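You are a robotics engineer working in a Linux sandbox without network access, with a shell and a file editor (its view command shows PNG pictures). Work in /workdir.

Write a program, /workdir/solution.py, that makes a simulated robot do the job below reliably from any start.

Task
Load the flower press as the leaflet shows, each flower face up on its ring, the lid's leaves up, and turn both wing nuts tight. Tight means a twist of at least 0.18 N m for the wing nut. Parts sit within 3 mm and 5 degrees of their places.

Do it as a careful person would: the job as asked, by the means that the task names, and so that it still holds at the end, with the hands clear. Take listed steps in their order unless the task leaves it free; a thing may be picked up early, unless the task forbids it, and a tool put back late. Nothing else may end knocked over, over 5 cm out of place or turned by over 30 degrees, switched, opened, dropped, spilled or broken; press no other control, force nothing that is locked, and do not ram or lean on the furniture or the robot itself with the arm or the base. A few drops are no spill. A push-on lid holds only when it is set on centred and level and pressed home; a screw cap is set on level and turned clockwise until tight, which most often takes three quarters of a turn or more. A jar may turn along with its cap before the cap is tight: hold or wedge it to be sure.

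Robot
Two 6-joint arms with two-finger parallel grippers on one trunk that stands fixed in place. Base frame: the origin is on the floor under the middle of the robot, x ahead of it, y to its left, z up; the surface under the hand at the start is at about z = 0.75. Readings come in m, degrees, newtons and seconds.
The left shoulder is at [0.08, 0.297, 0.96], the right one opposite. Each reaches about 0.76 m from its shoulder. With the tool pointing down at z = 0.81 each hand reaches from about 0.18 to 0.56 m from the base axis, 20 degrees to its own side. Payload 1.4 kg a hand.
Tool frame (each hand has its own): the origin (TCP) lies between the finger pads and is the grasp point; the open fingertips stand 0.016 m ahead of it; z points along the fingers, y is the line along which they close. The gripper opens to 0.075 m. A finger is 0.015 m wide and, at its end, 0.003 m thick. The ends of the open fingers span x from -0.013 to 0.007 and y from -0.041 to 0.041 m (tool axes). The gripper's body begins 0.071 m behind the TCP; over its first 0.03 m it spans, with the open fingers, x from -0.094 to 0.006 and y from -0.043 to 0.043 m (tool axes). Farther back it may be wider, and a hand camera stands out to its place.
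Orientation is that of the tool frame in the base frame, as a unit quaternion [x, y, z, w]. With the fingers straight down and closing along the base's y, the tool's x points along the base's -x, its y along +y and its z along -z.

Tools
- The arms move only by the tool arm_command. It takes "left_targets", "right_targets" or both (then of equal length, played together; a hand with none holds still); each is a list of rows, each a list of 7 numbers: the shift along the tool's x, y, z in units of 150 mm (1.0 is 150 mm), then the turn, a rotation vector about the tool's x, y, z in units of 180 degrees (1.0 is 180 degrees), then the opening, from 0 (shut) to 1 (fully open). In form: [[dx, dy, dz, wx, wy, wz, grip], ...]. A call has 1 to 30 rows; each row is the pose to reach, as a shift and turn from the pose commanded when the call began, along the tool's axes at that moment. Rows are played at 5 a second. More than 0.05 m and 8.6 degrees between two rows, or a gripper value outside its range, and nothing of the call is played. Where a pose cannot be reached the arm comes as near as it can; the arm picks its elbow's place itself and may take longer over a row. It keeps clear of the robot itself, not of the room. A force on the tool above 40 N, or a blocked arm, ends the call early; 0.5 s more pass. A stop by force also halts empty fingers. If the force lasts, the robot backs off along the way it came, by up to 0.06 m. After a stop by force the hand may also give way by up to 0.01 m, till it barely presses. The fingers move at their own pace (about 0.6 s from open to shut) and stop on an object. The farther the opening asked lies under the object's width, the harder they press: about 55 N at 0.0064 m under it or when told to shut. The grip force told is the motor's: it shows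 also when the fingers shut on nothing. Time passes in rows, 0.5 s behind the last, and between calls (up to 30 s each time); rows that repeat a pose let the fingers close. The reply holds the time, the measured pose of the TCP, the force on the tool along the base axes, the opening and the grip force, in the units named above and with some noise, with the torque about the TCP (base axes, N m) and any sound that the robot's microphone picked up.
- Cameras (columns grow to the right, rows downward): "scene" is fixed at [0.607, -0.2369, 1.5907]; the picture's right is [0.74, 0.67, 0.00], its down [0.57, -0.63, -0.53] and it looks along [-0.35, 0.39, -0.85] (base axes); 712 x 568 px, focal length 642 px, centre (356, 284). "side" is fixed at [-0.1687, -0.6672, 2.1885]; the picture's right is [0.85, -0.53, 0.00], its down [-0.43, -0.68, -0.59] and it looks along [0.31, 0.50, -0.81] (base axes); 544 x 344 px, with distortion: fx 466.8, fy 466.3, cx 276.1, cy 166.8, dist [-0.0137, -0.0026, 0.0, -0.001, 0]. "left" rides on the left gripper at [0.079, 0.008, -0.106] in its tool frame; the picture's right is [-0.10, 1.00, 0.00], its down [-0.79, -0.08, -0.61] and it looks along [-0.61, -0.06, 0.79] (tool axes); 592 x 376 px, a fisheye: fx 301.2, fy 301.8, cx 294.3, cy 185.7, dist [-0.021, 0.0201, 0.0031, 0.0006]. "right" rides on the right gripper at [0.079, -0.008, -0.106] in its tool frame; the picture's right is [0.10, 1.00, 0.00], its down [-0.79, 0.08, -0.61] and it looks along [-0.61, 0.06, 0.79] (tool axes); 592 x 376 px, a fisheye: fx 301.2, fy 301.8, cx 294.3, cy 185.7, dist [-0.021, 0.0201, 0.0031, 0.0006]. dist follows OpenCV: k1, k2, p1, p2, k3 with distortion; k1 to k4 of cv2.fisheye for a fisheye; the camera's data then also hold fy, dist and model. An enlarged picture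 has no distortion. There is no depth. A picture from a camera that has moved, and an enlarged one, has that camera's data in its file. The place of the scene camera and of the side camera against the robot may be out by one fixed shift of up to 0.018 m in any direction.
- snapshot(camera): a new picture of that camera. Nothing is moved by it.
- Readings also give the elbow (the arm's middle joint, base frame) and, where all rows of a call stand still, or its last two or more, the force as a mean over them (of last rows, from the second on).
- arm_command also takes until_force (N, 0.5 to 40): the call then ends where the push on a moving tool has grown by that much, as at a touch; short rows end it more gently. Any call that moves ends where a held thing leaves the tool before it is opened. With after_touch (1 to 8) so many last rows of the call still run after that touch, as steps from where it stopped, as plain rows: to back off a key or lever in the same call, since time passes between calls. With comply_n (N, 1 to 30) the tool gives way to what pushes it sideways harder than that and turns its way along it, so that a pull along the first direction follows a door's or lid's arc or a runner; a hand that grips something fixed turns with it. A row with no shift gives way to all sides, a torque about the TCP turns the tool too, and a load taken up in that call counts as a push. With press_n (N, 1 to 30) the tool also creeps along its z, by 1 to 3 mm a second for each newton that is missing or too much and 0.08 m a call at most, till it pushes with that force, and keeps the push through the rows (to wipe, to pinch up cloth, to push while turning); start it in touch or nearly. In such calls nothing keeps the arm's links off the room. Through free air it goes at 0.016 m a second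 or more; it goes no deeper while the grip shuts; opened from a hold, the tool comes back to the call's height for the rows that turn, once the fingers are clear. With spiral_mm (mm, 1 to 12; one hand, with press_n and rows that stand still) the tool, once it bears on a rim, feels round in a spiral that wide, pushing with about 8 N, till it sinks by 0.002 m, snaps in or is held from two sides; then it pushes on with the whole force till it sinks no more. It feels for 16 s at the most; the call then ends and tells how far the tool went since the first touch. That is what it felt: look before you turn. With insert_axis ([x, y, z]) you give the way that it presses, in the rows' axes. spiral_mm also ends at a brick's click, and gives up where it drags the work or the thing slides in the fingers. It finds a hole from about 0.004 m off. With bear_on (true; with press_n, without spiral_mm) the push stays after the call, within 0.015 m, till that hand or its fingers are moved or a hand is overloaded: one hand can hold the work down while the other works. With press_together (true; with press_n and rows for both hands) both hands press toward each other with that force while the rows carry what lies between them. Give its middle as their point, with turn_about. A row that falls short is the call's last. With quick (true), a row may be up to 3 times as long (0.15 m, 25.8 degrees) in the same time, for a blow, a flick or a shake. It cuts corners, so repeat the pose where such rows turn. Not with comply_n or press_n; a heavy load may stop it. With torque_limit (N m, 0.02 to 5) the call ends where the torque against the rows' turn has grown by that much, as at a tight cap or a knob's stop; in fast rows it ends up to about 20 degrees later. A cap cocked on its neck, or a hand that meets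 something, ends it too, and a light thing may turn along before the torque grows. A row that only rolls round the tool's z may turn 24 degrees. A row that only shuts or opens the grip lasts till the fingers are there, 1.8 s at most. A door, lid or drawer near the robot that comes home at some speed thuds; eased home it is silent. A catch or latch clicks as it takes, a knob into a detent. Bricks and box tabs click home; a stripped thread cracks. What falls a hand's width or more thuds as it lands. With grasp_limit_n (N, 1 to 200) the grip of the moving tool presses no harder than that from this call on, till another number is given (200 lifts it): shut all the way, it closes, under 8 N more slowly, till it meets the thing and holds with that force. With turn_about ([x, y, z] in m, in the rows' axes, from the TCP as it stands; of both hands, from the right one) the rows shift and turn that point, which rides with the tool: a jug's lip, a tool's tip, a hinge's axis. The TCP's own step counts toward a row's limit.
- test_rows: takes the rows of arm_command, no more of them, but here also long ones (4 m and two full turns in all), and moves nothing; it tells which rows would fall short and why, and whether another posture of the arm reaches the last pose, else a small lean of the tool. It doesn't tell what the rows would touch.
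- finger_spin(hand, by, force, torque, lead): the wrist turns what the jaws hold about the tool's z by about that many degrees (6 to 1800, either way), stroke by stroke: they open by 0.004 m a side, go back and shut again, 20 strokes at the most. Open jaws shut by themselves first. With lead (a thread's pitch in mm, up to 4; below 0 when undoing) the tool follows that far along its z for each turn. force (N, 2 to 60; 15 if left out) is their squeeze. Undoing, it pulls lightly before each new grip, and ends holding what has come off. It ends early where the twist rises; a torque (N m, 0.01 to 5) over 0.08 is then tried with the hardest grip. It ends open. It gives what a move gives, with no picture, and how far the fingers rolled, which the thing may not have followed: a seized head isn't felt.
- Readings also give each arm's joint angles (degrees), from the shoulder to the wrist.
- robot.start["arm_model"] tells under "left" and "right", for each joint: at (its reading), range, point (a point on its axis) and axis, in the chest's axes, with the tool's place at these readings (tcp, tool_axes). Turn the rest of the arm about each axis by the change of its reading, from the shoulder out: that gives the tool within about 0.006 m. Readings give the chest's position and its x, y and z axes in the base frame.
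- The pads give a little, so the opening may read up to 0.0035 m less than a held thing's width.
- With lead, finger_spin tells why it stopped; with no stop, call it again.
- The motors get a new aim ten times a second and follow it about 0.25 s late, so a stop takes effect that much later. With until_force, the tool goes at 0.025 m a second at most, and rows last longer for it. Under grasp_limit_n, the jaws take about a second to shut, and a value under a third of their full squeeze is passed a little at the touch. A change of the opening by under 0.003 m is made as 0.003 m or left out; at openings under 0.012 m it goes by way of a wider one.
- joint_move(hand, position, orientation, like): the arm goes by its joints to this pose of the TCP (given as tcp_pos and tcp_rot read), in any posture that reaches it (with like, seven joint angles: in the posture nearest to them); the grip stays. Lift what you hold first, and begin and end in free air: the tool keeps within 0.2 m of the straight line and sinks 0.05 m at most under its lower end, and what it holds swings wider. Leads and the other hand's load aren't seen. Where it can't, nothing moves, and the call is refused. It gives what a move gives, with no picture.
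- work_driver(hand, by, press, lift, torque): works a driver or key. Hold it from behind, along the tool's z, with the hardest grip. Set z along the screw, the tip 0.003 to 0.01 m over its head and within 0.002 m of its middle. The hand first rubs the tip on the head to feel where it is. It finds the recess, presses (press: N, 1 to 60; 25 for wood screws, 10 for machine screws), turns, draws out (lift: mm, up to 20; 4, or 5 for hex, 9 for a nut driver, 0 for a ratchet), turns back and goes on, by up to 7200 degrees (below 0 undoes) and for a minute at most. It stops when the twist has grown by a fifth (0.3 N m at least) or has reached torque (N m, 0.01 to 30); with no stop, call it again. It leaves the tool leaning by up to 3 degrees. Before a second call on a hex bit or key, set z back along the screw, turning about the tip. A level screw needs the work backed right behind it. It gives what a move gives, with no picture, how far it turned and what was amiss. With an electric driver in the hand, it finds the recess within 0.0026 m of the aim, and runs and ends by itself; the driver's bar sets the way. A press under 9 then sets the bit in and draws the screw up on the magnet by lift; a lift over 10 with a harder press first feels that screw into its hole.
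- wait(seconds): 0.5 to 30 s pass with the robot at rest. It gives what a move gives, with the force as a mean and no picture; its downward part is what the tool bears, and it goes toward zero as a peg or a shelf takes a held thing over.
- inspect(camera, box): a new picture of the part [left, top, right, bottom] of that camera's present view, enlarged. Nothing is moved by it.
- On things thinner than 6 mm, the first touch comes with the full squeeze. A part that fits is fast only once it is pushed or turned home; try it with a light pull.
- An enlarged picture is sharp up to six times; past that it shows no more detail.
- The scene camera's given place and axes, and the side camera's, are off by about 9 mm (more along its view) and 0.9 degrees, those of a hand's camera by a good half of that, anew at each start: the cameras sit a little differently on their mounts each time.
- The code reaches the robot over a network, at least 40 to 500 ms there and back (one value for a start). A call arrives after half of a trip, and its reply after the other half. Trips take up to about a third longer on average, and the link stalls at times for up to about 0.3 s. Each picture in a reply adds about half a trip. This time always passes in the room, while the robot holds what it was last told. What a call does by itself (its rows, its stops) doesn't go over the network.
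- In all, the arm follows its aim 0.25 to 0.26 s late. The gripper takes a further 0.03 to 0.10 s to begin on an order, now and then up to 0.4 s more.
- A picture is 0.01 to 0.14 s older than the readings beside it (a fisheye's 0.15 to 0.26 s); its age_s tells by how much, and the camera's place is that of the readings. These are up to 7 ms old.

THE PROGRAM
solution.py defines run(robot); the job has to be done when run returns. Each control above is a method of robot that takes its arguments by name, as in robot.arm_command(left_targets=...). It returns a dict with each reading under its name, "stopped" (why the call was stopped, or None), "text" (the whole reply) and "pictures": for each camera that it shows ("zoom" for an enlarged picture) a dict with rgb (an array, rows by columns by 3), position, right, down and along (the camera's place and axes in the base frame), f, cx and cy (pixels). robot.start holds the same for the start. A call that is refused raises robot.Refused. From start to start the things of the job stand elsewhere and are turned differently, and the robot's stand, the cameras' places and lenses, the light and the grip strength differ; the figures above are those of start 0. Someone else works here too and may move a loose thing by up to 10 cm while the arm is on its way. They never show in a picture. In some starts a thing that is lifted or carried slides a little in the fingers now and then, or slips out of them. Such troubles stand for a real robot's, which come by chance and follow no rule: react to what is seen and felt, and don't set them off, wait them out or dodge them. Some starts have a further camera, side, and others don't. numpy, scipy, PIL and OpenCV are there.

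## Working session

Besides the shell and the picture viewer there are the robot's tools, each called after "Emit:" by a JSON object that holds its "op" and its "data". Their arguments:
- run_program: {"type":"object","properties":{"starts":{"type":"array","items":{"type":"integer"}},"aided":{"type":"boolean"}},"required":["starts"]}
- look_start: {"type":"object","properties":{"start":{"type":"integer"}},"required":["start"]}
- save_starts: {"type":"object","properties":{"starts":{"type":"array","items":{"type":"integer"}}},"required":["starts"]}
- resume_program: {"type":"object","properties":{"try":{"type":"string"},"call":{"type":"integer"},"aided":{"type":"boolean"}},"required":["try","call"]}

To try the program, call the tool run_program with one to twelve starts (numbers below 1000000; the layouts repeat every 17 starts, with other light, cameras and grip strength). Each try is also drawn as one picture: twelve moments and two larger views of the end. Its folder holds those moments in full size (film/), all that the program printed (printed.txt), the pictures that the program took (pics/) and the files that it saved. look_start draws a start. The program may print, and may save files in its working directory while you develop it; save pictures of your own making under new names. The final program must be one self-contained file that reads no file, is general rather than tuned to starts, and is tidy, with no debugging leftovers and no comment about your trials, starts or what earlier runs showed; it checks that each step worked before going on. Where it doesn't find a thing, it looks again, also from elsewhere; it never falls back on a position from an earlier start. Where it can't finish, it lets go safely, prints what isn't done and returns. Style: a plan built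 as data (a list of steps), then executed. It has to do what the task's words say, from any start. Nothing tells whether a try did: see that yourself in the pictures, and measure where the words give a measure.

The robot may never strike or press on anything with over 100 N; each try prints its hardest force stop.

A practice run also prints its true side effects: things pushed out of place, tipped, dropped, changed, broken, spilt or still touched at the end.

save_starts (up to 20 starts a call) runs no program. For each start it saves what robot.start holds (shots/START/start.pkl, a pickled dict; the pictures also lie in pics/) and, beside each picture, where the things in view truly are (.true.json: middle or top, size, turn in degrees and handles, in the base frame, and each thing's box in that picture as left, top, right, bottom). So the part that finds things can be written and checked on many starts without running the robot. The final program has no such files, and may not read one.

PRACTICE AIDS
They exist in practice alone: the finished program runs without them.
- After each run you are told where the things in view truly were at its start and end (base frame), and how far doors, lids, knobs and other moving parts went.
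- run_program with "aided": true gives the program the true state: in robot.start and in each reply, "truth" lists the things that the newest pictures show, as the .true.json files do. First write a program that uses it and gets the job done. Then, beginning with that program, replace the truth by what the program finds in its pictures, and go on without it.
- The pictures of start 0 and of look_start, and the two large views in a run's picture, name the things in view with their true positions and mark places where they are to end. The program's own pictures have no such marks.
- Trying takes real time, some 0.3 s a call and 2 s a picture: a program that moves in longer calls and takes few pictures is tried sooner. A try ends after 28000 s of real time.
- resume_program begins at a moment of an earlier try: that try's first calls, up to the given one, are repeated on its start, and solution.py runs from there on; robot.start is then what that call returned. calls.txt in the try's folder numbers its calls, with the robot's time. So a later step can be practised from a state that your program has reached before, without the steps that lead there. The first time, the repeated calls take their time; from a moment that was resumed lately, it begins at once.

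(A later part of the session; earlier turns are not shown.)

```bash
cd /workdir && cat dev/hook.py dev/u.py dev/full.py dev/p99.py dev/sub.py rep.sh mk.sh build.sh; cat dev/t28.py dev/t29.py dev/t34.py dev/t35.py; ls runs | tail -30; df -h /workdir | tail -1
```

```text
"""development logging: keeps every picture with the state of the Room at that moment"""
import press,pickle,sys,io,os
from press import *
np.set_printoptions(suppress=True,linewidth=200,precision=2)
LIMIT=[time.time()+95*60]; ITEMS=[]; ROOM=[None]; K=np.repeat([1000,1],3); TRACE=open('trace.txt','w'); BLOB=open('blob.bin','wb')
def trace(*a): print(*a,file=TRACE,flush=True)
class Count:
    def __init__(s,r): s.r=r; s.n=0; s.start=r.start; s.Refused=r.Refused; s.clock=0; s.last=None; s.truth=r.start.get('truth')
    def __getattr__(s,k):
        f=getattr(s.r,k)
        def call(**kw):
            if time.time()>LIMIT[0]: raise TimeoutError('wall time')
            s.n+=1; r=f(**kw); s.clock=r.get('clock',s.clock); s.last=r
            if r.get('truth'): s.truth=r['truth']
            if r.get('stopped'): trace('   call',s.n,'STOP',r['stopped'])
            for l in r['text'].split('\n'):
                if 'sound' in l or 'hear' in l: trace('   call',s.n,l)
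            return r
        return call
class P(pickle.Pickler):
    def persistent_id(s,o): return 'robot' if isinstance(o,Count) else None
def freeze(W):
    b=io.BytesIO(); P(b).dump(W); return b.getvalue()
def thaw(data,robot):
    u=pickle.Unpickler(io.BytesIO(data)); u.persistent_load=lambda i: robot; return u.load()
_pic=Arm.picture
def picture(s,*a,**k):
    r0=s.reading; p=_pic(s,*a,**k); r=s.robot.last; W=ROOM[0]; p.index=len(ITEMS); tag=sys._getframe(1).f_code.co_name
    z=dict(r['pictures']['zoom']); data=cv2.imencode('.png',z['rgb'],[cv2.IMWRITE_PNG_COMPRESSION,1])[1].tobytes(); z['rgb']=(BLOB.tell(),len(data)); BLOB.write(data); BLOB.flush()
    ITEMS.append(dict(side=s.side,pic=z,tag=tag,state=freeze(W),truth=r.get('truth'),call=s.robot.n))
    trace('pic',p.index,'call',s.robot.n,'t',s.robot.clock,s.side,tag,sys._getframe(2).f_code.co_name,'creep',untwist(inv(r0)@s.reading)*K)
    return p
Arm.picture=picture
_fit=Fit.__init__
def fit(s,picture,model,guess,*a,**k):
    _fit(s,picture,model,guess,*a,**k)
    if not isinstance(getattr(model,'__self__',None),Nut): pass
    if 0: trace('   fit',getattr(getattr(model,'__self__',None),'name','?'),'match %.2f marked %.2f seen %.2f'%(s.match,s.marked,s.seen),untwist(inv(guess)@s.pose)*K)
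Fit.__init__=fit
_up=Belief.update
def update(s,*a,**k):
    r=_up(s,*a,**k); trace('   surprise %.1f'%s.surprise,'' if r else 'REJECTED'); return r
Belief.update=update
_init=Room.__init__
def init(s,robot): ROOM[0]=s; _init(s,robot)
Room.__init__=init
_settle=Arm.settle; _slide=Arm.slide
def settle(s,T,*a,**k):
    s.log=[]; r=_settle(s,T,*a,**k)
    trace('   settle',a[:1],[np.round(gap(p,T)[:3]*1000,1).tolist() for p in s.log],gap(s.pose,T)[3:],'F',s.force); s.log=[]; return r
def slide(s,*a,**k):
    r=_slide(s,*a,**k); s.__dict__.setdefault('log',[]).append(s.pose); return r
Arm.settle=settle; Arm.slide=slide
MARKS={}
def mark(name):
    W=ROOM[0]; MARKS[name]=(W.robot.n,freeze(W)); print('MARK',name,'call',W.robot.n,'t',W.robot.clock); trace('MARK',name,'call',W.robot.n)
def restore(run,name,robot):
    n,data=pickle.load(open(f'/workdir/runs/{run}/marks.pkl','rb'))[name]; robot.n=n; W=ROOM[0]=thaw(data,robot)
    for a in W.arms: a.__dict__.setdefault('shyness',0); a.__dict__.setdefault('stirred',False); a.__dict__.setdefault('astride',W.base if a.__dict__.get('steadying') else None)
    W.base.__dict__.setdefault('filled',set()); return W
def save(robot=None):
    pickle.dump(dict(items=ITEMS),open('log.pkl','wb')); pickle.dump(MARKS,open('marks.pkl','wb'))
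def fmt(T): return '%s yaw %.1f lean %.1f'%(np.round(T[:3,3]*1000,1),yaw_of(T),lean_of(T))
def tr(name): return [(x['centre'],x['yaw'],x.get('tilt')) for x in (ROOM[0].robot.truth or []) if name in x['name']]

_rfit=Room.fit; _mn=Room.match_nut
def rfit(s,arm,picture,thing,*a,**k):
    f=_rfit(s,arm,picture,thing,*a,**k); trace('   fit',thing.name,'match %.2f marked %.2f seen %.2f'%(f.match,f.marked,f.seen),untwist(inv(inv(arm.camera)@thing.pose)@f.pose)*K); return f
def mn(s,picture,nut,groups,reach):
    f,sc=_mn(s,picture,nut,groups,reach); g=groups[0][0]; trace('   nut score %.2f match %.2f seen %.2f'%(sc,f.match,f.seen),untwist(inv(g[len(g)//2])@f.pose)*K if len(groups)==1 else ''); picture.nutfit=f.pose
    if hasattr(picture,'index'): ITEMS[picture.index]['nutfit']=f.pose
    return f,sc
Room.fit=rfit; Room.match_nut=mn
_sl=Room.see_load
def sl(s,arm,*a,**k):
    h=arm.hold; _sl(s,arm,*a,**k); trace('   load',arm.held.name,'w %.1f'%(arm.width*1000),untwist(inv(h)@arm.hold)*K)
Room.see_load=sl
def attempt(W,f,*a):
    for i in range(3):
        try: return f(W,*a)
        except Setback as e:
            print('SETBACK',e,'call',W.robot.n); trace('SETBACK',e)
            for arm in W.arms:
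                if arm.held: W.set_down(arm)
    raise RuntimeError
import glob,pickle,common
from press import *
from common import sheet
np.set_printoptions(suppress=True,linewidth=200,precision=2)
def load(run): return pickle.load(open(glob.glob(f'/workdir/runs/{run}*/log.pkl')[0],'rb'))
def draw(pic,X,model,im=None,s=1,col=(255,0,0)):
    if im is None: im=cv2.resize(pic.rgb,None,fx=s,fy=s,interpolation=cv2.INTER_CUBIC)
    E=model(inv(X)[:3,3]); Q=apply(X,E[:,:3]); uv=(pic.pixel(Q[Q[:,2]>.01])+.5)*s-.5
    for u in uv:
        if np.abs(u).max()<5000: cv2.circle(im,tuple(np.round(u*16).astype(int).tolist()),14,col,-1,cv2.LINE_AA,4)
    return im
def fmt(T): return '%s yaw %.1f lean %.1f'%(np.round(T[:3,3]*1000,1),yaw_of(T),lean_of(T))
class Replay:
    class Refused(Exception): pass
    def __init__(s,log): s.start=log['start']
    def inspect(s,camera,box): return dict(pictures=dict(zoom=s.next))
def replay(run):
    log=load(run); r=Replay(log); W=Room(r)
    def pics():
        for it in log['items']:
            a=W.left if it['side']=='left' else W.right; r.next=it['pic']; a.width=it['width']; p=a.picture()
            if a.mount is a.told_mount: p.fm=a.find_mount(p)
            yield a,p
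    return W,pics()
SURVEY=['009_start%d'%n for n in (1,2,7,8,11,12,13,15)]
def load(run): return dict(pickle.load(open(f'/workdir/runs/{run}/log.pkl','rb')),run=run)
def true_things(n):
    """poses (top centre) in the board's frame"""
    T=common.truth(n%17); g=np.array(T['green blotting pad']['centre']); p=np.array(T['purple aster']['centre'])
    d=g-p; yaw=np.degrees(np.arctan2(d[1],d[0])-np.arctan2(.505,-.015)); B=pose(rz(yaw),[*(g-rz(yaw)@[.005,.235,0])[:2],.759]); out={}
    for k,z in (('press base',.775),('white blotting pad',.780),('green blotting pad',.780),('press lid',.787),('pink cosmos',.783),('yellow daisy',.783),('purple aster',.783)):
        out[k]=inv(B)@pose(rz(T[k]['yaw']),[*T[k]['centre'][:2],z])
    for i,t in enumerate(T['wing nut']):
        R=rz(t['yaw'])@rx(t['tilt']); out['nut%d'%i]=inv(B)@pose(R,np.array(t['centre'])-R@[0,0,.0098])
    return out
import io
def at(L,i):
    """Room, arm, picture as they were at picture i of a log"""
    it=L['items'][i]; u=pickle.Unpickler(io.BytesIO(it['state'])); u.persistent_load=lambda i: None; W=u.load()
    a=W.left if it['side']=='left' else W.right; z=dict(it['pic'])
    if isinstance(z['rgb'],tuple):
        f=open('/workdir/runs/%s/blob.bin'%L['run'],'rb'); f.seek(z['rgb'][0]); z['rgb']=np.frombuffer(f.read(z['rgb'][1]),np.uint8)
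    z['rgb']=z['rgb'] if z['rgb'].ndim==3 else cv2.imdecode(z['rgb'],1); p=Picture(z); p.hide_fingers(a.mount,a.width); return W,a,p
def save(im,s=1): sheet([im],1,'/workdir/v/a.png',s)
"""runs the plan with a mark after every step; UNTIL = first step not to run; FROM = (run, mark) to resume"""
from hook import *
import press,builtins,traceback
REPORT=open('report.txt','w')
def say(*a): builtins.print(*a,file=REPORT,flush=True); trace(*a)
T0=time.time()
press.print=lambda *a: say('t %.0f c %d'%(ROOM[0].robot.clock,ROOM[0].robot.n),*a,'[%.0f min]'%((time.time()-T0)/60))
_see=press.see_on_stud
def see(W,a):
    g=_see(W,a); say('      off %.0f'%g,fmt(inv(W.base.pose)@a.nut.pose),[(x[0][2],x[1]) for x in tr('nut') if x[0][2]>.8],[(x[0][2],x[2]) for x in tr('lid')]); return g
press.see_on_stud=see
_wind=press.wind
def wind(a,*k,**o):
    w=a.width; r=_wind(a,*k,**o); say('      t %.0f wind %s %.0f w %.1f %.1f f %.0f'%(a.robot.clock,a.side[0],k[2],w*1000,a.width*1000,a.robot.last[a.side+'_gripper_force']),a.torque,a.force,(a.robot.last['stopped'] or '')[:70]); return r
press.wind=wind
def flowers(W):
    b=tr('press base')
    if not b: return
    B=pose(rz(b[0][1]),b[0][0]); out=[]
    for n in ('pink','yellow','purple','white blot'):
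        out+=['%s %s t%s'%(n,(apply(inv(B),x[0])*1000).round(1),x[2]) for x in tr(n)]
    say('      TRUE',*out,'| seen',[round(off_ring(W,f)*1000,1) for f in W.flowers],'yaw',b[0][1],round(yaw_of(W.base.pose)))
def go(robot,until=99,source=None):
    robot=Count(robot); i=0
    if source: W=restore(source[0],source[1],robot); i=source[1]
    else: W=Room(robot)
    plan=make_plan(W); t0=time.process_time()
    try:
        while i<min(until,len(plan)):
            if not carry_out(W,*plan[i]): say('GAVE UP',plan[i][0]); break
            if plan[i][1] is check_flowers: flowers(W)
            if plan[i][1] is stand_nut: say('      nuts',[fmt(n.pose) if n.known else None for n in W.nuts],tr('nut'))
            i+=1; MARKS[i]=(robot.n,freeze(W)); save(); trace('MARK',i,'call',robot.n)
        print('steps',i,'cpu %.0f'%(time.process_time()-t0))
    except BaseException: say(traceback.format_exc()); raise
    finally: save()
from full import go
def run(robot): go(robot)
def sub(f,a,b):
    f='/workdir/src/'+f; s=open(f).read(); assert s.count(a)==1,(f,a,s.count(a)); open(f,'w').write(s.replace(a,b,1))
#!/bin/bash
for d in /workdir/runs/$1_start*; do echo "== $(basename $d) $(grep -c Done: $d/report.txt) steps, $(grep -a '^t ' $d/report.txt | tail -1 | cut -d' ' -f1-4)"; grep -a -v 'Done:\|      off\|wind \|      nuts' $d/report.txt | cut -c1-${2:-200}; done
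#!/bin/bash
printf "import sys\nsys.path.insert(0,'/workdir/dev')\nfrom $1 import run\n" > /workdir/solution.py
#!/bin/bash
cd /workdir; cat src/[a-z]_*.py > dev/press.py
"""true and seen places of the flowers against the base, at each picture"""
from u import *
import hook,sys
for run in sys.argv[1:]:
    run,*rng=run.split(':'); L=load(run.replace('_','_start')); print('==',run)
    for i,it in enumerate(L['items']):
        if rng and not int(rng[0])<=i<=int(rng[1]): continue
        u=pickle.Unpickler(io.BytesIO(it['state'])); u.persistent_load=lambda i: None; W=u.load()
        if W.base.cover is not W.white or not it['truth']: continue
        T={x['name']:x for x in it['truth']}
        if 'press base' not in T: continue
        b=T['press base']; B=pose(rz(b['yaw']),b['centre']); out=[]
        for n,x in (('pink cosmos',-RING),('yellow daisy',0),('purple aster',RING),('white blotting pad',0)):
            if n in T and norm(apply(inv(B),T[n]['centre']))<.11: out.append('%s %s t%s'%(n[:4],((apply(inv(B),T[n]['centre'])-[x,0,0])*1000).round(0).astype(int),T[n].get('tilt')))
        a=W.left if it['side']=='left' else W.right
        print(i,'c',it['call'],it['side'][0],it['tag'],a.held and a.held.name[:4],b['centre'][:2],b['yaw'],*out,'| bel',[((apply(inv(W.base.pose),f.middle)[:2]-[ring_of(W,f),0])*1000).round(1).tolist() for f in W.flowers if f.known and W.base.known and off_ring(W,f)<.05])
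"""pictures with the believed base drawn in (red) and its fit (green)"""
from u import *
import hook,sys
ims=[]; cache={}
for s in sys.argv[1:]:
    run,i=s.split(':'); i=int(i); run=run.replace('_','_start')
    if run not in cache: cache={run:load(run)}
    L=cache[run]; W,a,p=at(L,i); it=L['items'][i]; im=p.rgb.copy()
    if W.base.known:
        if a.held: a.hide_load(p)
        im=draw(p,inv(a.camera)@W.base.pose,W.base.edges)
        f=W.fit(a,p,W.base); im=draw(p,f.pose,W.base.edges,im,col=(0,255,0)); print(s,it['tag'],'match %.2f marked %.2f seen %.2f'%(f.match,f.marked,f.seen),untwist(inv(inv(a.camera)@W.base.pose)@f.pose)*hook.K)
        im[p.hidden>0]=im[p.hidden>0]*.7
    ims.append(cv2.resize(im,(592,round(592*im.shape[0]/im.shape[1]))))
sheet(ims,3 if len(ims)>4 else 2,'/workdir/v/a.png',0.75 if len(ims)>4 else 1)
"""mean true offsets of the flowers and pads against the base, by phase"""
from u import *
import hook,sys,glob,os
for d in sorted(glob.glob('/workdir/runs/%s_start*'%sys.argv[1])):
    L=load(os.path.basename(d)); M=pickle.load(open(d+'/marks.pkl','rb')); print(L['run'])
    if 16 not in M: continue
    for name,a,b in (('checked',M[8][0],M[8][0]+4),('green',M[9][0],M[9][0]+4),('lid',M[10][0],M[12][0]),('nut1',M[13][0]-40,M[13][0]),('nut2',M[14][0]-40,M[14][0]),('end',M[15][0]-30,M[15][0])):
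        acc={}
        for it in L['items']:
            if a<=it['call']<=b and it['truth']:
                T={x['name']:x for x in it['truth']}
                if 'press base' in T:
                    B=pose(rz(T['press base']['yaw']),T['press base']['centre'])
                    for n,x in (('pink cosmos',-RING),('yellow daisy',0),('purple aster',RING),('white blotting pad',0),('green blotting pad',0),('press lid',0)):
                        if n in T and norm(apply(inv(B),T[n]['centre']))<.06: acc.setdefault(n[:4],[]).append([*((apply(inv(B),T[n]['centre'])-[x,0,0])*1000)[:2],wrap(T[n]['yaw']-T['press base']['yaw'],180)])
        print('   %-8s'%name,*['%s %s'%(k,' '.join('%4.1f'%x for x in np.mean(v,0))) for k,v in acc.items()],sep=' | ')
from u import *
import hook,sys
for s in sys.argv[1:]:
    L=load(s.replace('_','_start')); M=pickle.load(open('/workdir/runs/%s/marks.pkl'%L['run'],'rb')); print(L['run'],{k:v[0] for k,v in M.items()}); last=None
    for i,it in enumerate(L['items']):
        if it['call']>=M[8][0] and it['truth']:
            T={x['name']:x for x in it['truth']}; out=[]
            if 'press base' not in T: continue
            for n in ('press base','white blotting pad','green blotting pad','press lid','pink cosmos','yellow daisy','purple aster'):
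                out.append('%s %s'%(n[:4]+n[6:7],'%3.0f %3.0f %3.0f %3.0f t%s'%(*np.array(T[n]['centre'])*1000,T[n]['yaw'],T[n].get('tilt')) if n in T and norm(np.subtract(T[n]['centre'],T['press base']['centre']))<.1 else ' '*18))
            if out!=last: print('%3d %s %-8s'%(it['call'],it['side'][0],it['tag'][:8]),*out,sep='|')
            last=out
029_start3
030_start36
030_start37
030_start41
030_start42
030_start43
030_start44
030_start45
030_start46
030_start47
030_start49
030_start50
030_start57
031_start32
031_start49
032_start41
032_start42
032_start49
033_start51
033_start52
033_start53
033_start58
033_start59
033_start60
033_start62
033_start63
033_start64
033_start65
033_start66
033_start67
/dev/vda        252G  5.6G   76G   7% /
```

```bash
cd /workdir/dev && python t34.py 033 2>&1; rm -f trace.txt blob.bin
```

```text
033_start51
   checked  | pink -0.5 -0.0  1.0 | yell  0.2  1.0  1.0 | purp -0.4  1.2  0.0 | whit -1.1 -0.8  0.0
   green    | pink -0.3  1.0  1.0 | yell  0.2  1.0  1.0 | purp -0.4  1.2  0.0 | whit -1.1 -0.8  0.0 | gree  0.2  1.0  0.0
   lid      | pink -0.3  1.0  1.0 | yell  0.2  1.0  1.0 | purp -0.2  2.2  0.0 | whit -1.0  0.2  0.0 | gree  0.2  1.0  0.0 | pres  0.2  1.0  0.0
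   nut1     | pink -0.2  0.5  1.0 | yell  0.3  1.1  1.4 | purp -0.2  2.6  0.0 | whit -0.7 -0.5  0.0 | gree  0.1  0.4  0.0 | pres  0.1  0.4  0.0
   nut2     | pink -0.2  0.6  0.6 | yell  0.1  1.4  2.0 | purp -0.4  2.8  0.6 | whit -0.7  0.4  0.0 | gree -0.1  0.3  0.1 | pres  0.4 -0.5  0.0
   end      | pink -0.1  0.5  0.7 | yell  0.2  1.7  2.1 | purp -0.5  3.2  0.7 | whit -0.7  0.1 -0.1 | gree -0.0  0.0  0.3 | pres  0.5 -0.9 -0.1
033_start52
   checked  | pink  0.1 -2.0  1.0 | yell -1.0 -1.0  0.0 | purp -0.1  0.0 -1.0 | whit  0.0 -1.0  0.0
   green    | pink  0.1 -2.0  2.0 | yell -1.0 -1.0  0.0 | purp -0.1  0.0 -1.0 | whit  0.0 -1.0  0.0 | gree  0.0  0.0  0.0
   lid      | pink  0.1 -2.0  2.0 | yell -1.0 -1.0  0.0 | purp -0.1  0.0  0.0 | whit  0.0 -1.0  0.0 | gree  0.0  0.0  0.0 | pres  0.0  0.0  1.0
   nut1     | pink  0.1 -1.0  2.0 | yell  0.0 -0.9  1.0 | purp  0.2  1.0  0.0 | whit  1.0  0.0  1.0 | gree  0.0  0.0  1.0 | pres  1.0  0.0  1.0
   nut2     | pink -0.0 -1.0  1.0 | yell -0.7 -0.4  0.0 | purp  0.2  0.6 -0.3 | whit  0.3 -0.3  0.9 | gree -0.7  0.0  0.0 | pres  0.1  0.0  0.0
   end      | pink  0.1 -1.1  1.2 | yell -0.1 -0.5  0.2 | purp  0.1  0.7 -0.3 | whit  0.8  0.0  0.2 | gree -0.2 -0.3  0.2 | pres  0.0 -0.3  0.0
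033_start53
   checked  | pink -0.9  0.0  1.0 | yell -1.0  0.0  1.0 | purp -1.1  0.0 -2.0 | whit  0.0  0.0  0.0
   green    | pink -0.9  0.0  1.0 | yell -1.0  0.0  1.0 | purp -1.1  0.0 -2.0 | whit  0.0  0.0  0.0 | gree -1.0  1.0  0.0
   lid      | pink -0.9  0.0  1.0 | yell -1.0  0.0  1.0 | purp -1.1  1.0 -2.0 | whit  0.0  0.0  0.0 | gree -1.0  1.0  0.0 | pres -0.0  1.0  0.0
   nut1     | pink -1.2  0.0  1.0 | yell -0.3 -0.1  1.0 | purp -0.4  0.0 -2.0 | whit -0.3 -1.0  0.0 | gree -0.3  0.0  0.0 | pres -0.3  0.0  0.0
   nut2     | pink -0.9  0.0  1.0 | yell -1.0 -0.4  1.0 | purp -1.1 -0.4 -3.0 | whit -0.9  0.0  0.0 | gree -1.0 -0.4  0.0 | pres  0.0  0.0  0.0
   end      | pink -0.9 -0.2  0.8 | yell -1.0 -0.3  0.8 | purp -1.1 -0.3 -2.8 | whit -0.2  0.2 -0.2 | gree -0.5 -0.3  0.2 | pres  0.0 -0.2  0.2
033_start58
   checked  | pink  1.1 -1.0 -4.0 | yell  0.0  0.0  0.0 | purp  0.9  0.0 -1.0 | whit  0.0 -1.0  0.0
   green    | pink  1.1  0.0 -3.0 | yell  0.0  0.0  0.0 | purp  0.9  1.0  0.0 | whit  0.0  0.0  0.0 | gree  0.0  1.0  0.0
   lid      | pink  1.1 -1.0 -3.0 | yell  0.0 -0.4  0.0 | purp  0.9  1.0  0.0 | whit  0.0 -1.0  0.0 | gree  0.0  1.0  0.0 | pres  0.0  1.0  0.0
   nut1     | pink  1.1 -0.2 -3.9 | yell  0.9  0.1  0.0 | purp  0.9  1.3 -0.9 | whit  0.6 -0.0  0.0 | gree  0.0  0.1  0.1 | pres  0.0  0.1  0.1
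   nut2     | pink  1.1 -0.6 -3.6 | yell  1.0  0.3  0.4 | purp  0.9  1.8 -0.6 | whit  0.4 -0.1  0.4 | gree  0.0 -0.3  0.4 | pres  0.1 -0.3  0.4
   end      | pink  1.1 -0.3 -3.9 | yell  1.0  1.0  0.9 | purp  0.9  2.8 -0.1 | whit  0.1  0.0  0.1 | gree  0.0 -0.6  0.0 | pres  0.0 -0.3  0.0
033_start59
   checked  | pink  0.1  1.0  1.0 | yell  2.0  2.0  2.0 | purp  0.9  1.0  0.0 | whit  0.0  0.0  0.0
   green    | pink -0.9  1.0  1.0 | yell  1.0  1.0  2.0 | purp -0.1  1.0  0.0 | whit -1.0  0.0  0.0 | gree  0.0  0.0  1.0
   lid      | pink  0.1  0.8  0.0 | yell  2.0  1.0  1.0 | purp  0.9  0.2 -1.0 | whit -0.0  0.0  0.0 | gree  1.0 -0.0  0.0 | pres  1.0 -1.0  0.0
   nut1     | pink  0.1  1.1  0.6 | yell  1.0  1.3  1.0 | purp  0.1  0.5  0.0 | whit -1.0 -0.7  0.0 | gree  0.3 -0.0  0.0 | pres -0.0 -0.7  0.0
   nut2     | pink  0.1  1.1  0.0 | yell  1.0  1.3  1.0 | purp  0.5  0.7  0.0 | whit -0.9 -0.3  0.0 | gree  0.9  0.1  0.0 | pres -0.0 -0.6 -0.1
   end      | pink  0.1  1.1  1.0 | yell  1.8  1.6  2.1 | purp  0.7  1.4  0.0 | whit -0.9 -0.0  0.0 | gree  0.8  0.6  0.0 | pres  0.4  0.3  0.0
033_start60
   checked  | pink  0.1  0.0 -3.0 | yell  0.0 -1.0 -1.0 | purp -1.1  0.0 -1.0 | whit  1.0 -1.0  0.0
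   green    | pink  0.1  1.0 -3.0 | yell  0.0  0.0  0.0 | purp -1.1  0.0 -1.0 | whit  1.0 -1.0  0.0 | gree  0.0  1.0  0.0
   lid      | pink  0.1  1.0 -3.0 | yell  0.0  0.0  0.0 | purp -1.1  1.0 -1.0 | whit  0.0 -1.0  0.0 | gree  0.0  1.0  0.0 | pres  0.0  0.0  0.0
   nut1     | pink  0.8  1.0 -2.7 | yell -0.1  0.0  0.0 | purp -0.7  0.4 -1.0 | whit  0.7 -1.0  0.0 | gree  0.3  0.9  0.0 | pres -0.3  0.0  0.0
   nut2     | pink  0.2  0.4 -2.1 | yell  0.0 -0.4 -0.1 | purp -1.0  0.5 -1.1 | whit  0.3 -0.6  0.1 | gree  0.0  0.6  0.3 | pres  0.0 -0.3  0.3
   end      | pink  0.1  0.0 -3.0 | yell -0.2 -0.3 -1.0 | purp -1.1  0.0 -1.0 | whit  0.0 -1.0  0.0 | gree  0.0  0.0  0.0 | pres -0.2 -0.7  0.0
033_start62
033_start63
   checked  | pink  1.1  0.0  0.0 | yell  0.0  0.0  0.0 | purp -1.1  0.0  1.0 | whit  1.0  0.0  0.0
   green    | pink  0.1  0.0  0.0 | yell -1.0  0.0  0.0 | purp -1.1  0.0  1.0 | whit  0.0  0.0  0.0 | gree  0.0  0.0  0.0
   lid      | pink  1.1  1.0  0.0 | yell -1.0  0.0  0.0 | purp -1.1  0.0  0.0 | whit  0.0  0.0  0.0 | gree  0.0  0.0  0.0 | pres  0.0  0.0  0.0
   nut1     | pink  1.1  0.4  0.0 | yell  0.0 -0.6  0.0 | purp -0.8 -0.6  0.0 | whit  0.6 -0.6  0.0 | gree  0.4 -0.3  0.0 | pres  1.0 -0.3  0.0
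   nut2     | pink  0.8  0.0  0.0 | yell -0.3 -0.3 -0.7 | purp -1.1 -0.3  0.0 | whit  0.3  0.0  0.0 | gree  0.1  0.0 -0.3 | pres  0.7  0.0 -0.3
   end      | pink  1.1  0.4  0.2 | yell -0.7 -0.2  0.0 | purp -1.1  0.5  0.2 | whit -0.0  0.0  0.2 | gree -0.0  0.5  0.2 | pres  1.0  0.5  0.2
033_start64
   checked  | pink -0.9 -1.0  0.0 | yell  0.0  1.0 -1.0 | purp -1.1  0.0 -1.0 | whit  0.0  0.0  0.0
   green    | pink -0.9 -1.0  0.0 | yell  0.0  1.0 -1.0 | purp -1.1  1.0 -1.0 | whit  0.0  0.0  0.0 | gree  0.0  1.0  0.0
   lid      | pink -0.9 -2.0  0.0 | yell  0.0  0.0 -1.0 | purp -1.1  0.0 -1.0 | whit  0.0 -1.0  0.0 | gree  0.0  0.0  0.0 | pres  0.0  0.0  0.0
   nut1     | pink -0.9 -1.0  0.0 | yell -0.7  1.0 -1.0 | purp -1.1  0.0 -2.0 | whit  0.0  0.0  0.0 | gree  0.0  0.4  0.0 | pres  0.0  0.0  0.0
   nut2     | pink -1.9 -1.0  0.0 | yell -1.1  1.0 -1.0 | purp -1.5  0.3 -2.0 | whit  0.0  0.3  0.0 | gree -1.0  0.6  0.0 | pres  0.0  0.0  0.0
   end      | pink -1.9 -1.0  0.0 | yell -1.0  0.8 -0.9 | purp -1.2 -0.1 -2.0 | whit -0.2  0.3 -0.7 | gree -0.2  0.3  0.1 | pres  0.5 -0.7  0.1
033_start65
   checked  | pink -0.9 -2.0  0.0 | yell  0.0 -1.0  0.0 | purp -1.1  0.0  0.0 | whit -1.0 -1.0  0.0
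   green    | pink -0.9 -3.0  0.0 | yell  0.0 -1.0  0.0 | purp -1.1  0.0  0.0 | whit -1.0 -1.0  0.0 | gree -1.0 -1.0  0.0
   lid      | pink -0.9 -2.0  0.0 | yell  0.0 -1.0  0.0 | purp -1.1  0.0  0.0 | whit -1.0  0.0  0.0 | gree -1.0  0.0  0.0 | pres -1.0  0.0  0.0
   nut1     | pink -1.3 -4.0  1.0 | yell  0.1 -2.0  1.0 | purp -1.2  0.0  0.0 | whit -0.7 -0.4  0.0 | gree -0.7  0.0  0.0 | pres -0.7  0.0  0.0
   nut2     | pink -0.9 -3.0  1.0 | yell  1.0 -1.0  1.0 | purp -1.1  0.0  0.0 | whit  0.0  0.0  0.0 | gree  0.0  0.0  0.0 | pres  0.0  0.6  0.0
   end      | pink -1.0 -3.5  1.0 | yell  0.0 -1.7  0.3 | purp -1.1 -0.1 -0.3 | whit -0.3 -0.4  0.0 | gree -0.9  0.3  0.0 | pres -0.2  0.6  0.0
033_start66
   checked  | pink  0.1 -1.0 -1.0 | yell -1.0  1.0  0.0 | purp -1.1 -1.0  1.0 | whit -1.0  0.0  0.0
   green    | pink  0.1 -1.0 -1.0 | yell -1.0  0.0  0.0 | purp -1.1 -1.0  1.0 | whit -1.0  0.0  0.0 | gree  0.0 -1.0  0.0
   lid      | pink  0.1 -2.0 -1.0 | yell -1.0  0.0  0.0 | purp -1.1 -1.0  1.0 | whit -1.0 -1.0  0.0 | gree  0.0 -1.0  0.0 | pres  0.0 -1.0  0.0
   nut1     | pink -0.2 -1.0 -0.7 | yell -1.0  1.0  0.0 | purp -0.2  0.0  0.1 | whit -1.0  0.0  0.0 | gree  0.0  0.0  0.0 | pres  0.0  0.0  0.0
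   nut2     | pink  0.1 -1.6  0.0 | yell -1.0  0.4  0.3 | purp -0.1 -0.6  1.0 | whit  0.0  0.0  0.7 | gree  1.0  0.3  0.3 | pres  0.0  0.3  0.3
   end      | pink  0.1 -1.1 -0.7 | yell -1.0  0.8  0.3 | purp -0.3 -0.6  0.3 | whit -0.7 -0.0  0.3 | gree  0.7 -0.1 -0.5 | pres -0.0  0.5  0.0
033_start67
   checked  | pink  1.5  0.4  0.0 | yell  0.2  1.0  0.0 | purp  1.6  0.1  0.0 | whit -0.0  0.0  0.0
   green    | pink  1.7  1.4  0.0 | yell  0.3  2.0  0.0 | purp  1.8  1.0  0.0 | whit  0.2  1.0  0.0 | gree  0.0 -0.0  0.0
   lid      | pink  1.7  1.4  0.0 | yell  0.2  1.0  0.0 | purp  1.6  0.1  0.0 | whit  0.2  1.0  0.0 | gree  0.0 -0.0  0.0 | pres -0.2 -1.0  0.0
   nut1     | pink  1.5  0.4  0.0 | yell  1.2  0.8  0.0 | purp  1.6  0.1  0.0 | whit  1.2  0.8  0.0 | gree  0.0 -0.0  0.0 | pres  0.0 -0.0  0.0
   nut2     | pink  2.5  0.4  0.0 | yell  1.2  1.0  0.0 | purp  1.9  0.2  0.0 | whit  0.9  0.1  0.0 | gree  0.9 -0.7  0.0 | pres -0.0 -0.3  0.0
   end      | pink  1.8  0.9 -0.8 | yell  1.2  0.8 -0.8 | purp  1.5 -0.1 -0.8 | whit  0.3  0.6 -0.3 | gree  0.2 -0.0 -0.8 | pres -0.3  0.4  0.0
```

```bash
cd /workdir/dev && python t28.py 033_62 033_51 2>&1 | cut -c1-230; rm -f trace.txt blob.bin; cat ../runs/033_start51/printed.txt | tail -40; ls ../runs/033_start51
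```

```text
== 033_62
19 c 62 l confirm None [0.343, 0.004] -90.0 whit [ 0  0 -7] t0 | bel []
20 c 65 r confirm None [0.343, 0.004] -90.0 whit [ 0  0 -7] t0 | bel []
21 c 71 r confirm pink [0.343, 0.004] -90.0 pink [-2 -1 27] t0 whit [ 0  0 -7] t0 | bel []
22 c 77 r confirm None [0.343, 0.004] -90.0 pink [ 0 -3 -2] t0 whit [ 0  1 -7] t0 | bel [[-0.0, -0.0]]
23 c 80 l confirm None [0.343, 0.004] -90.0 pink [ 0 -3 -2] t0 whit [ 0  1 -7] t0 | bel [[0.5, -3.3]]
24 c 86 l confirm pink [0.343, 0.004] -90.0 pink [ 2  1 27] t0 whit [ 0  0 -7] t0 | bel []
25 c 90 l confirm None [0.343, 0.004] -90.0 pink [-1  1 -2] t0 whit [ 0  0 -7] t0 | bel [[0.0, 0.0]]
26 c 93 r confirm None [0.343, 0.004] -90.0 pink [-1  1 -2] t0 whit [ 0  0 -7] t0 | bel [[-0.8, 0.1]]
27 c 99 r confirm yell [0.343, 0.004] -90.0 pink [-1  1 -2] t0 yell [-1  1 27] t2 whit [ 0  0 -7] t0 | bel [[-0.8, 0.1]]
28 c 104 r confirm None [0.344, 0.005] -90.0 pink [-1  1 -2] t0 yell [-1 -1 -2] t0 whit [ 0  1 -7] t0 | bel [[-0.8, 0.1], [-0.0, -0.0]]
29 c 106 r confirm None [0.344, 0.005] -90.0 pink [-1  1 -2] t0 yell [-1 -1 -2] t0 whit [ 0  1 -7] t0 | bel [[-0.8, 0.1], [-0.2, -1.6]]
30 c 112 r confirm purp [0.344, 0.005] -90.0 pink [-1  1 -2] t0 yell [-1 -1 -2] t0 purp [-1 -1 28] t1 whit [ 0  1 -7] t0 | bel [[-0.8, 0.1], [-0.2, -1.6]]
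31 c 116 r confirm None [0.345, 0.005] -90.0 pink [-1  1 -2] t0 yell [-1 -1 -2] t0 purp [-2 -2 -2] t0 whit [-1  1 -7] t0 | bel [[-0.8, 0.1], [-0.1, -1.6], [0.0, -0.0]]
32 c 119 l confirm None [0.345, 0.005] -90.0 pink [-1  1 -2] t0 yell [-1 -1 -2] t0 purp [-2 -2 -2] t0 whit [-1  1 -7] t0 | bel [[-0.8, 0.1], [-0.1, -1.7], [-1.4, -1.7]]
33 c 125 l confirm purp [0.345, 0.005] -90.0 pink [-2  1 -2] t0 yell [-2 -2 -2] t0 purp [ 0  0 26] t0 whit [-1  0 -7] t0 | bel [[-0.8, 0.1], [-0.1, -1.7]]
34 c 129 l confirm None [0.345, 0.005] -90.0 pink [-2  1 -2] t0 yell [-2 -2 -2] t0 purp [ 1  0 -2] t0 whit [-1  0 -7] t0 | bel [[-0.8, 0.0], [-0.1, -1.7], [0.0, 0.0]]
35 c 131 l confirm None [0.345, 0.005] -90.0 pink [-2  1 -2] t0 yell [-2 -2 -2] t0 purp [ 1  0 -2] t0 whit [-1  0 -7] t0 | bel [[-0.9, -0.1], [-0.1, -1.7], [-1.2, -0.1]]
36 c 137 l confirm yell [0.345, 0.006] -90.0 pink [-1  0 -2] t0 yell [ 2  1 26] t0 purp [ 1  0 -2] t0 whit [ 0  0 -7] t0 | bel [[-0.9, -0.1], [-1.2, -0.1]]
37 c 143 l confirm None [0.345, 0.006] -90.0 pink [-1  0 -2] t0 yell [ 2  0 -2] t0 purp [ 1  0 -2] t0 whit [ 0  0 -7] t0 | bel [[-0.8, -0.1], [0.0, 0.0], [-1.1, -0.2]]
38 c 146 r confirm None [0.345, 0.006] -90.0 pink [-1  0 -2] t0 yell [ 2  0 -2] t0 purp [ 1  0 -2] t0 whit [ 0  0 -7] t0 | bel [[-0.8, -0.1], [-0.0, -0.2], [-1.0, -0.2]]
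39 c 151 l confirm None [0.345, 0.006] -90.0 pink [-1  0 -2] t0 yell [ 2  0 -2] t0 purp [ 1  0 -2] t0 whit [ 0  0 -7] t0 | bel [[-0.0, 0.3], [2.2, -0.0], [1.2, -0.1]]
40 c 157 l confirm yell [0.345, 0.006] -90.0 pink [-2  0 -2] t0 yell [ 3  1 27] t0 purp [ 1 -1 -2] t0 whit [-1  0 -7] t0 | bel [[-0.0, 0.3], [1.2, -0.1]]
41 c 161 l scan yell [0.345, 0.006] -90.0 pink [-2  0 -2] t0 yell [44 -7 94] t10 purp [ 1 -1 -2] t0 whit [-1  0 -7] t0 | bel []
42 c 163 l scan yell [0.345, 0.006] -90.0 pink [-2  0 -2] t0 yell [43 -9 93] t10 purp [ 1 -1 -2] t0 whit [-1  0 -7] t0 | bel [[0.3, 1.6], [1.5, 1.2]]
43 c 166 r scan None [0.345, 0.006] -90.0 pink [-2  0 -2] t0 purp [ 1 -1 -2] t0 whit [-1  0 -7] t0 | bel [[0.1, 1.7], [1.3, 1.3]]
44 c 169 l scan yell [0.345, 0.006] -90.0 pink [-2  0 -2] t0 purp [ 1 -1 -2] t0 whit [-1  0 -7] t0 | bel [[0.3, 1.5], [1.6, 1.1]]
45 c 171 l confirm yell [0.345, 0.006] -90.0 pink [-2  0 -2] t0 yell [-66 -18   0] t9 purp [ 1 -1 -2] t0 whit [-1  0 -7] t0 | bel [[0.3, 1.6], [1.6, 1.2]]
46 c 179 l scan None [0.345, 0.006] -90.0 pink [-2  0 -2] t0 yell [-66 -18   0] t9 purp [ 1 -1 -2] t0 whit [-1  0 -7] t0 | bel [[0.3, 1.6], [1.6, 1.2]]
47 c 181 l confirm None [0.345, 0.006] -90.0 pink [-2  0 -2] t0 yell [-66 -18   0] t9 purp [ 1 -1 -2] t0 whit [-1  0 -7] t0 | bel [[0.1, 1.5], [1.4, 1.1]]
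48 c 190 l scan None [0.345, 0.006] -90.0 pink [-3  0 -2] t0 yell [-69 -21  -1] t15 purp [ 1  0 -2] t0 whit [ 0  0 -7] t0 | bel [[0.1, 1.5], [1.4, 1.1]]
49 c 192 l confirm None [0.345, 0.006] -90.0 pink [-3  0 -2] t0 yell [-69 -21  -1] t15 purp [ 1  0 -2] t0 whit [ 0  0 -7] t0 | bel [[0.3, 1.3], [1.6, 0.9]]
== 033_51
19 c 71 l confirm None [0.289, 0.03] 99.0 whit [ 0  1 -7] t0 | bel []
20 c 74 r confirm None [0.289, 0.03] 99.0 whit [ 0  1 -7] t0 | bel []
21 c 81 r confirm pink [0.289, 0.03] 99.0 pink [ 3 -1 28] t1 whit [ 0  1 -7] t0 | bel []
22 c 93 r confirm None [0.289, 0.03] 99.0 pink [ 1  2 -2] t0 whit [ 0  0 -7] t0 | bel [[0.0, -0.0]]
23 c 96 l confirm None [0.289, 0.03] 99.0 pink [ 1  2 -2] t0 whit [ 0  0 -7] t0 | bel [[1.4, 1.9]]
24 c 102 l confirm pink [0.289, 0.03] 99.0 pink [-1 -2 27] t0 whit [ 1  0 -7] t0 | bel []
25 c 107 l confirm None [0.289, 0.03] 99.0 pink [ 1 -1 -2] t0 whit [ 1  0 -7] t0 | bel [[0.0, 0.0]]
26 c 109 l confirm None [0.289, 0.03] 99.0 pink [ 1 -1 -2] t0 whit [ 1  0 -7] t0 | bel [[1.1, -1.4]]
27 c 115 l confirm pink [0.289, 0.03] 99.0 pink [ 2  0 26] t0 whit [ 0  0 -7] t0 | bel []
28 c 119 l confirm None [0.289, 0.03] 99.0 pink [ 1  1 -2] t0 whit [ 0  0 -7] t0 | bel [[-0.0, -0.0]]
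29 c 121 l confirm None [0.289, 0.03] 99.0 pink [ 1  1 -2] t0 whit [ 0  0 -7] t0 | bel [[0.7, 1.2]]
30 c 127 l confirm yell [0.289, 0.03] 99.0 pink [ 1  1 -2] t0 yell [ 1  0 29] t2 whit [ 0  0 -7] t0 | bel [[0.7, 1.2]]
31 c 133 l confirm None [0.29, 0.029] 99.0 pink [ 0  1 -2] t0 yell [ 3 -1 -2] t0 whit [ 0 -1 -7] t0 | bel [[0.6, 1.2], [0.0, 0.0]]
32 c 135 l confirm None [0.29, 0.029] 99.0 pink [ 0  1 -2] t0 yell [ 3 -1 -2] t0 whit [ 0 -1 -7] t0 | bel [[0.7, 1.2], [3.5, -0.8]]
33 c 141 l confirm yell [0.29, 0.029] 99.0 pink [ 0  0 -2] t0 yell [ 1  1 27] t0 whit [-1 -1 -7] t0 | bel [[0.7, 1.2]]
34 c 146 l confirm None [0.29, 0.029] 99.0 pink [ 0  0 -2] t0 yell [ 0  1 -2] t0 whit [-1 -1 -7] t0 | bel [[0.8, 1.2], [0.0, 0.0]]
35 c 149 r confirm None [0.29, 0.029] 99.0 pink [ 0  0 -2] t0 yell [ 0  1 -2] t0 whit [-1 -1 -7] t0 | bel [[0.8, 1.2], [0.3, 1.1]]
36 c 156 r confirm purp [0.29, 0.029] 99.0 pink [ 0  0 -2] t0 yell [ 0  1 -2] t0 purp [-1  1 24] t1 whit [-1 -1 -7] t0 | bel [[0.8, 1.2], [0.3, 1.1]]
37 c 162 r confirm None [0.29, 0.029] 99.0 pink [ 0  0 -2] t0 yell [ 0  1 -2] t0 purp [ 0  1 -2] t0 whit [-1 -1 -7] t0 | bel [[0.8, 1.3], [0.3, 1.2], [-0.0, -0.0]]
38 c 164 r confirm None [0.29, 0.029] 99.0 pink [ 0  0 -2] t0 yell [ 0  1 -2] t0 purp [ 0  1 -2] t0 whit [-1 -1 -7] t0 | bel [[0.9, 1.3], [0.3, 1.2], [-0.2, 1.1]]
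39 c 167 l confirm None [0.29, 0.029] 99.0 pink [ 0  0 -2] t0 yell [ 0  1 -2] t0 purp [ 0  1 -2] t0 whit [-1 -1 -7] t0 | bel [[0.6, 0.9], [0.6, 1.0], [-0.2, 1.2]]
40 c 173 l see_load gree [0.29, 0.029] 99.0 pink [ 0  0 -2] t0 yell [ 0  1 -2] t0 purp [ 0  1 -2] t0 whit [-1 -1 -7] t0 | bel [[0.6, 0.9], [0.6, 1.0], [-0.2, 1.2]]
41 c 175 l confirm gree [0.29, 0.029] 99.0 pink [ 0  0 -2] t0 yell [ 0  1 -2] t0 purp [ 0  1 -2] t0 whit [-1 -1 -7] t0 | bel [[0.6, 0.9], [0.6, 1.0], [-0.2, 1.2]]
42 c 179 l see_load gree [0.29, 0.029] 99.0 pink [ 0  0 -2] t0 yell [ 0  1 -2] t0 purp [ 0  1 -2] t0 whit [-1 -1 -7] t0 | bel [[0.6, 0.9], [0.6, 1.0], [-0.2, 1.2]]
steps 16 cpu 111
blob.bin
calls.txt
film
film.png
log.pkl
marks.pkl
pics
printed.txt
report.txt
solution.py
trace.txt
```

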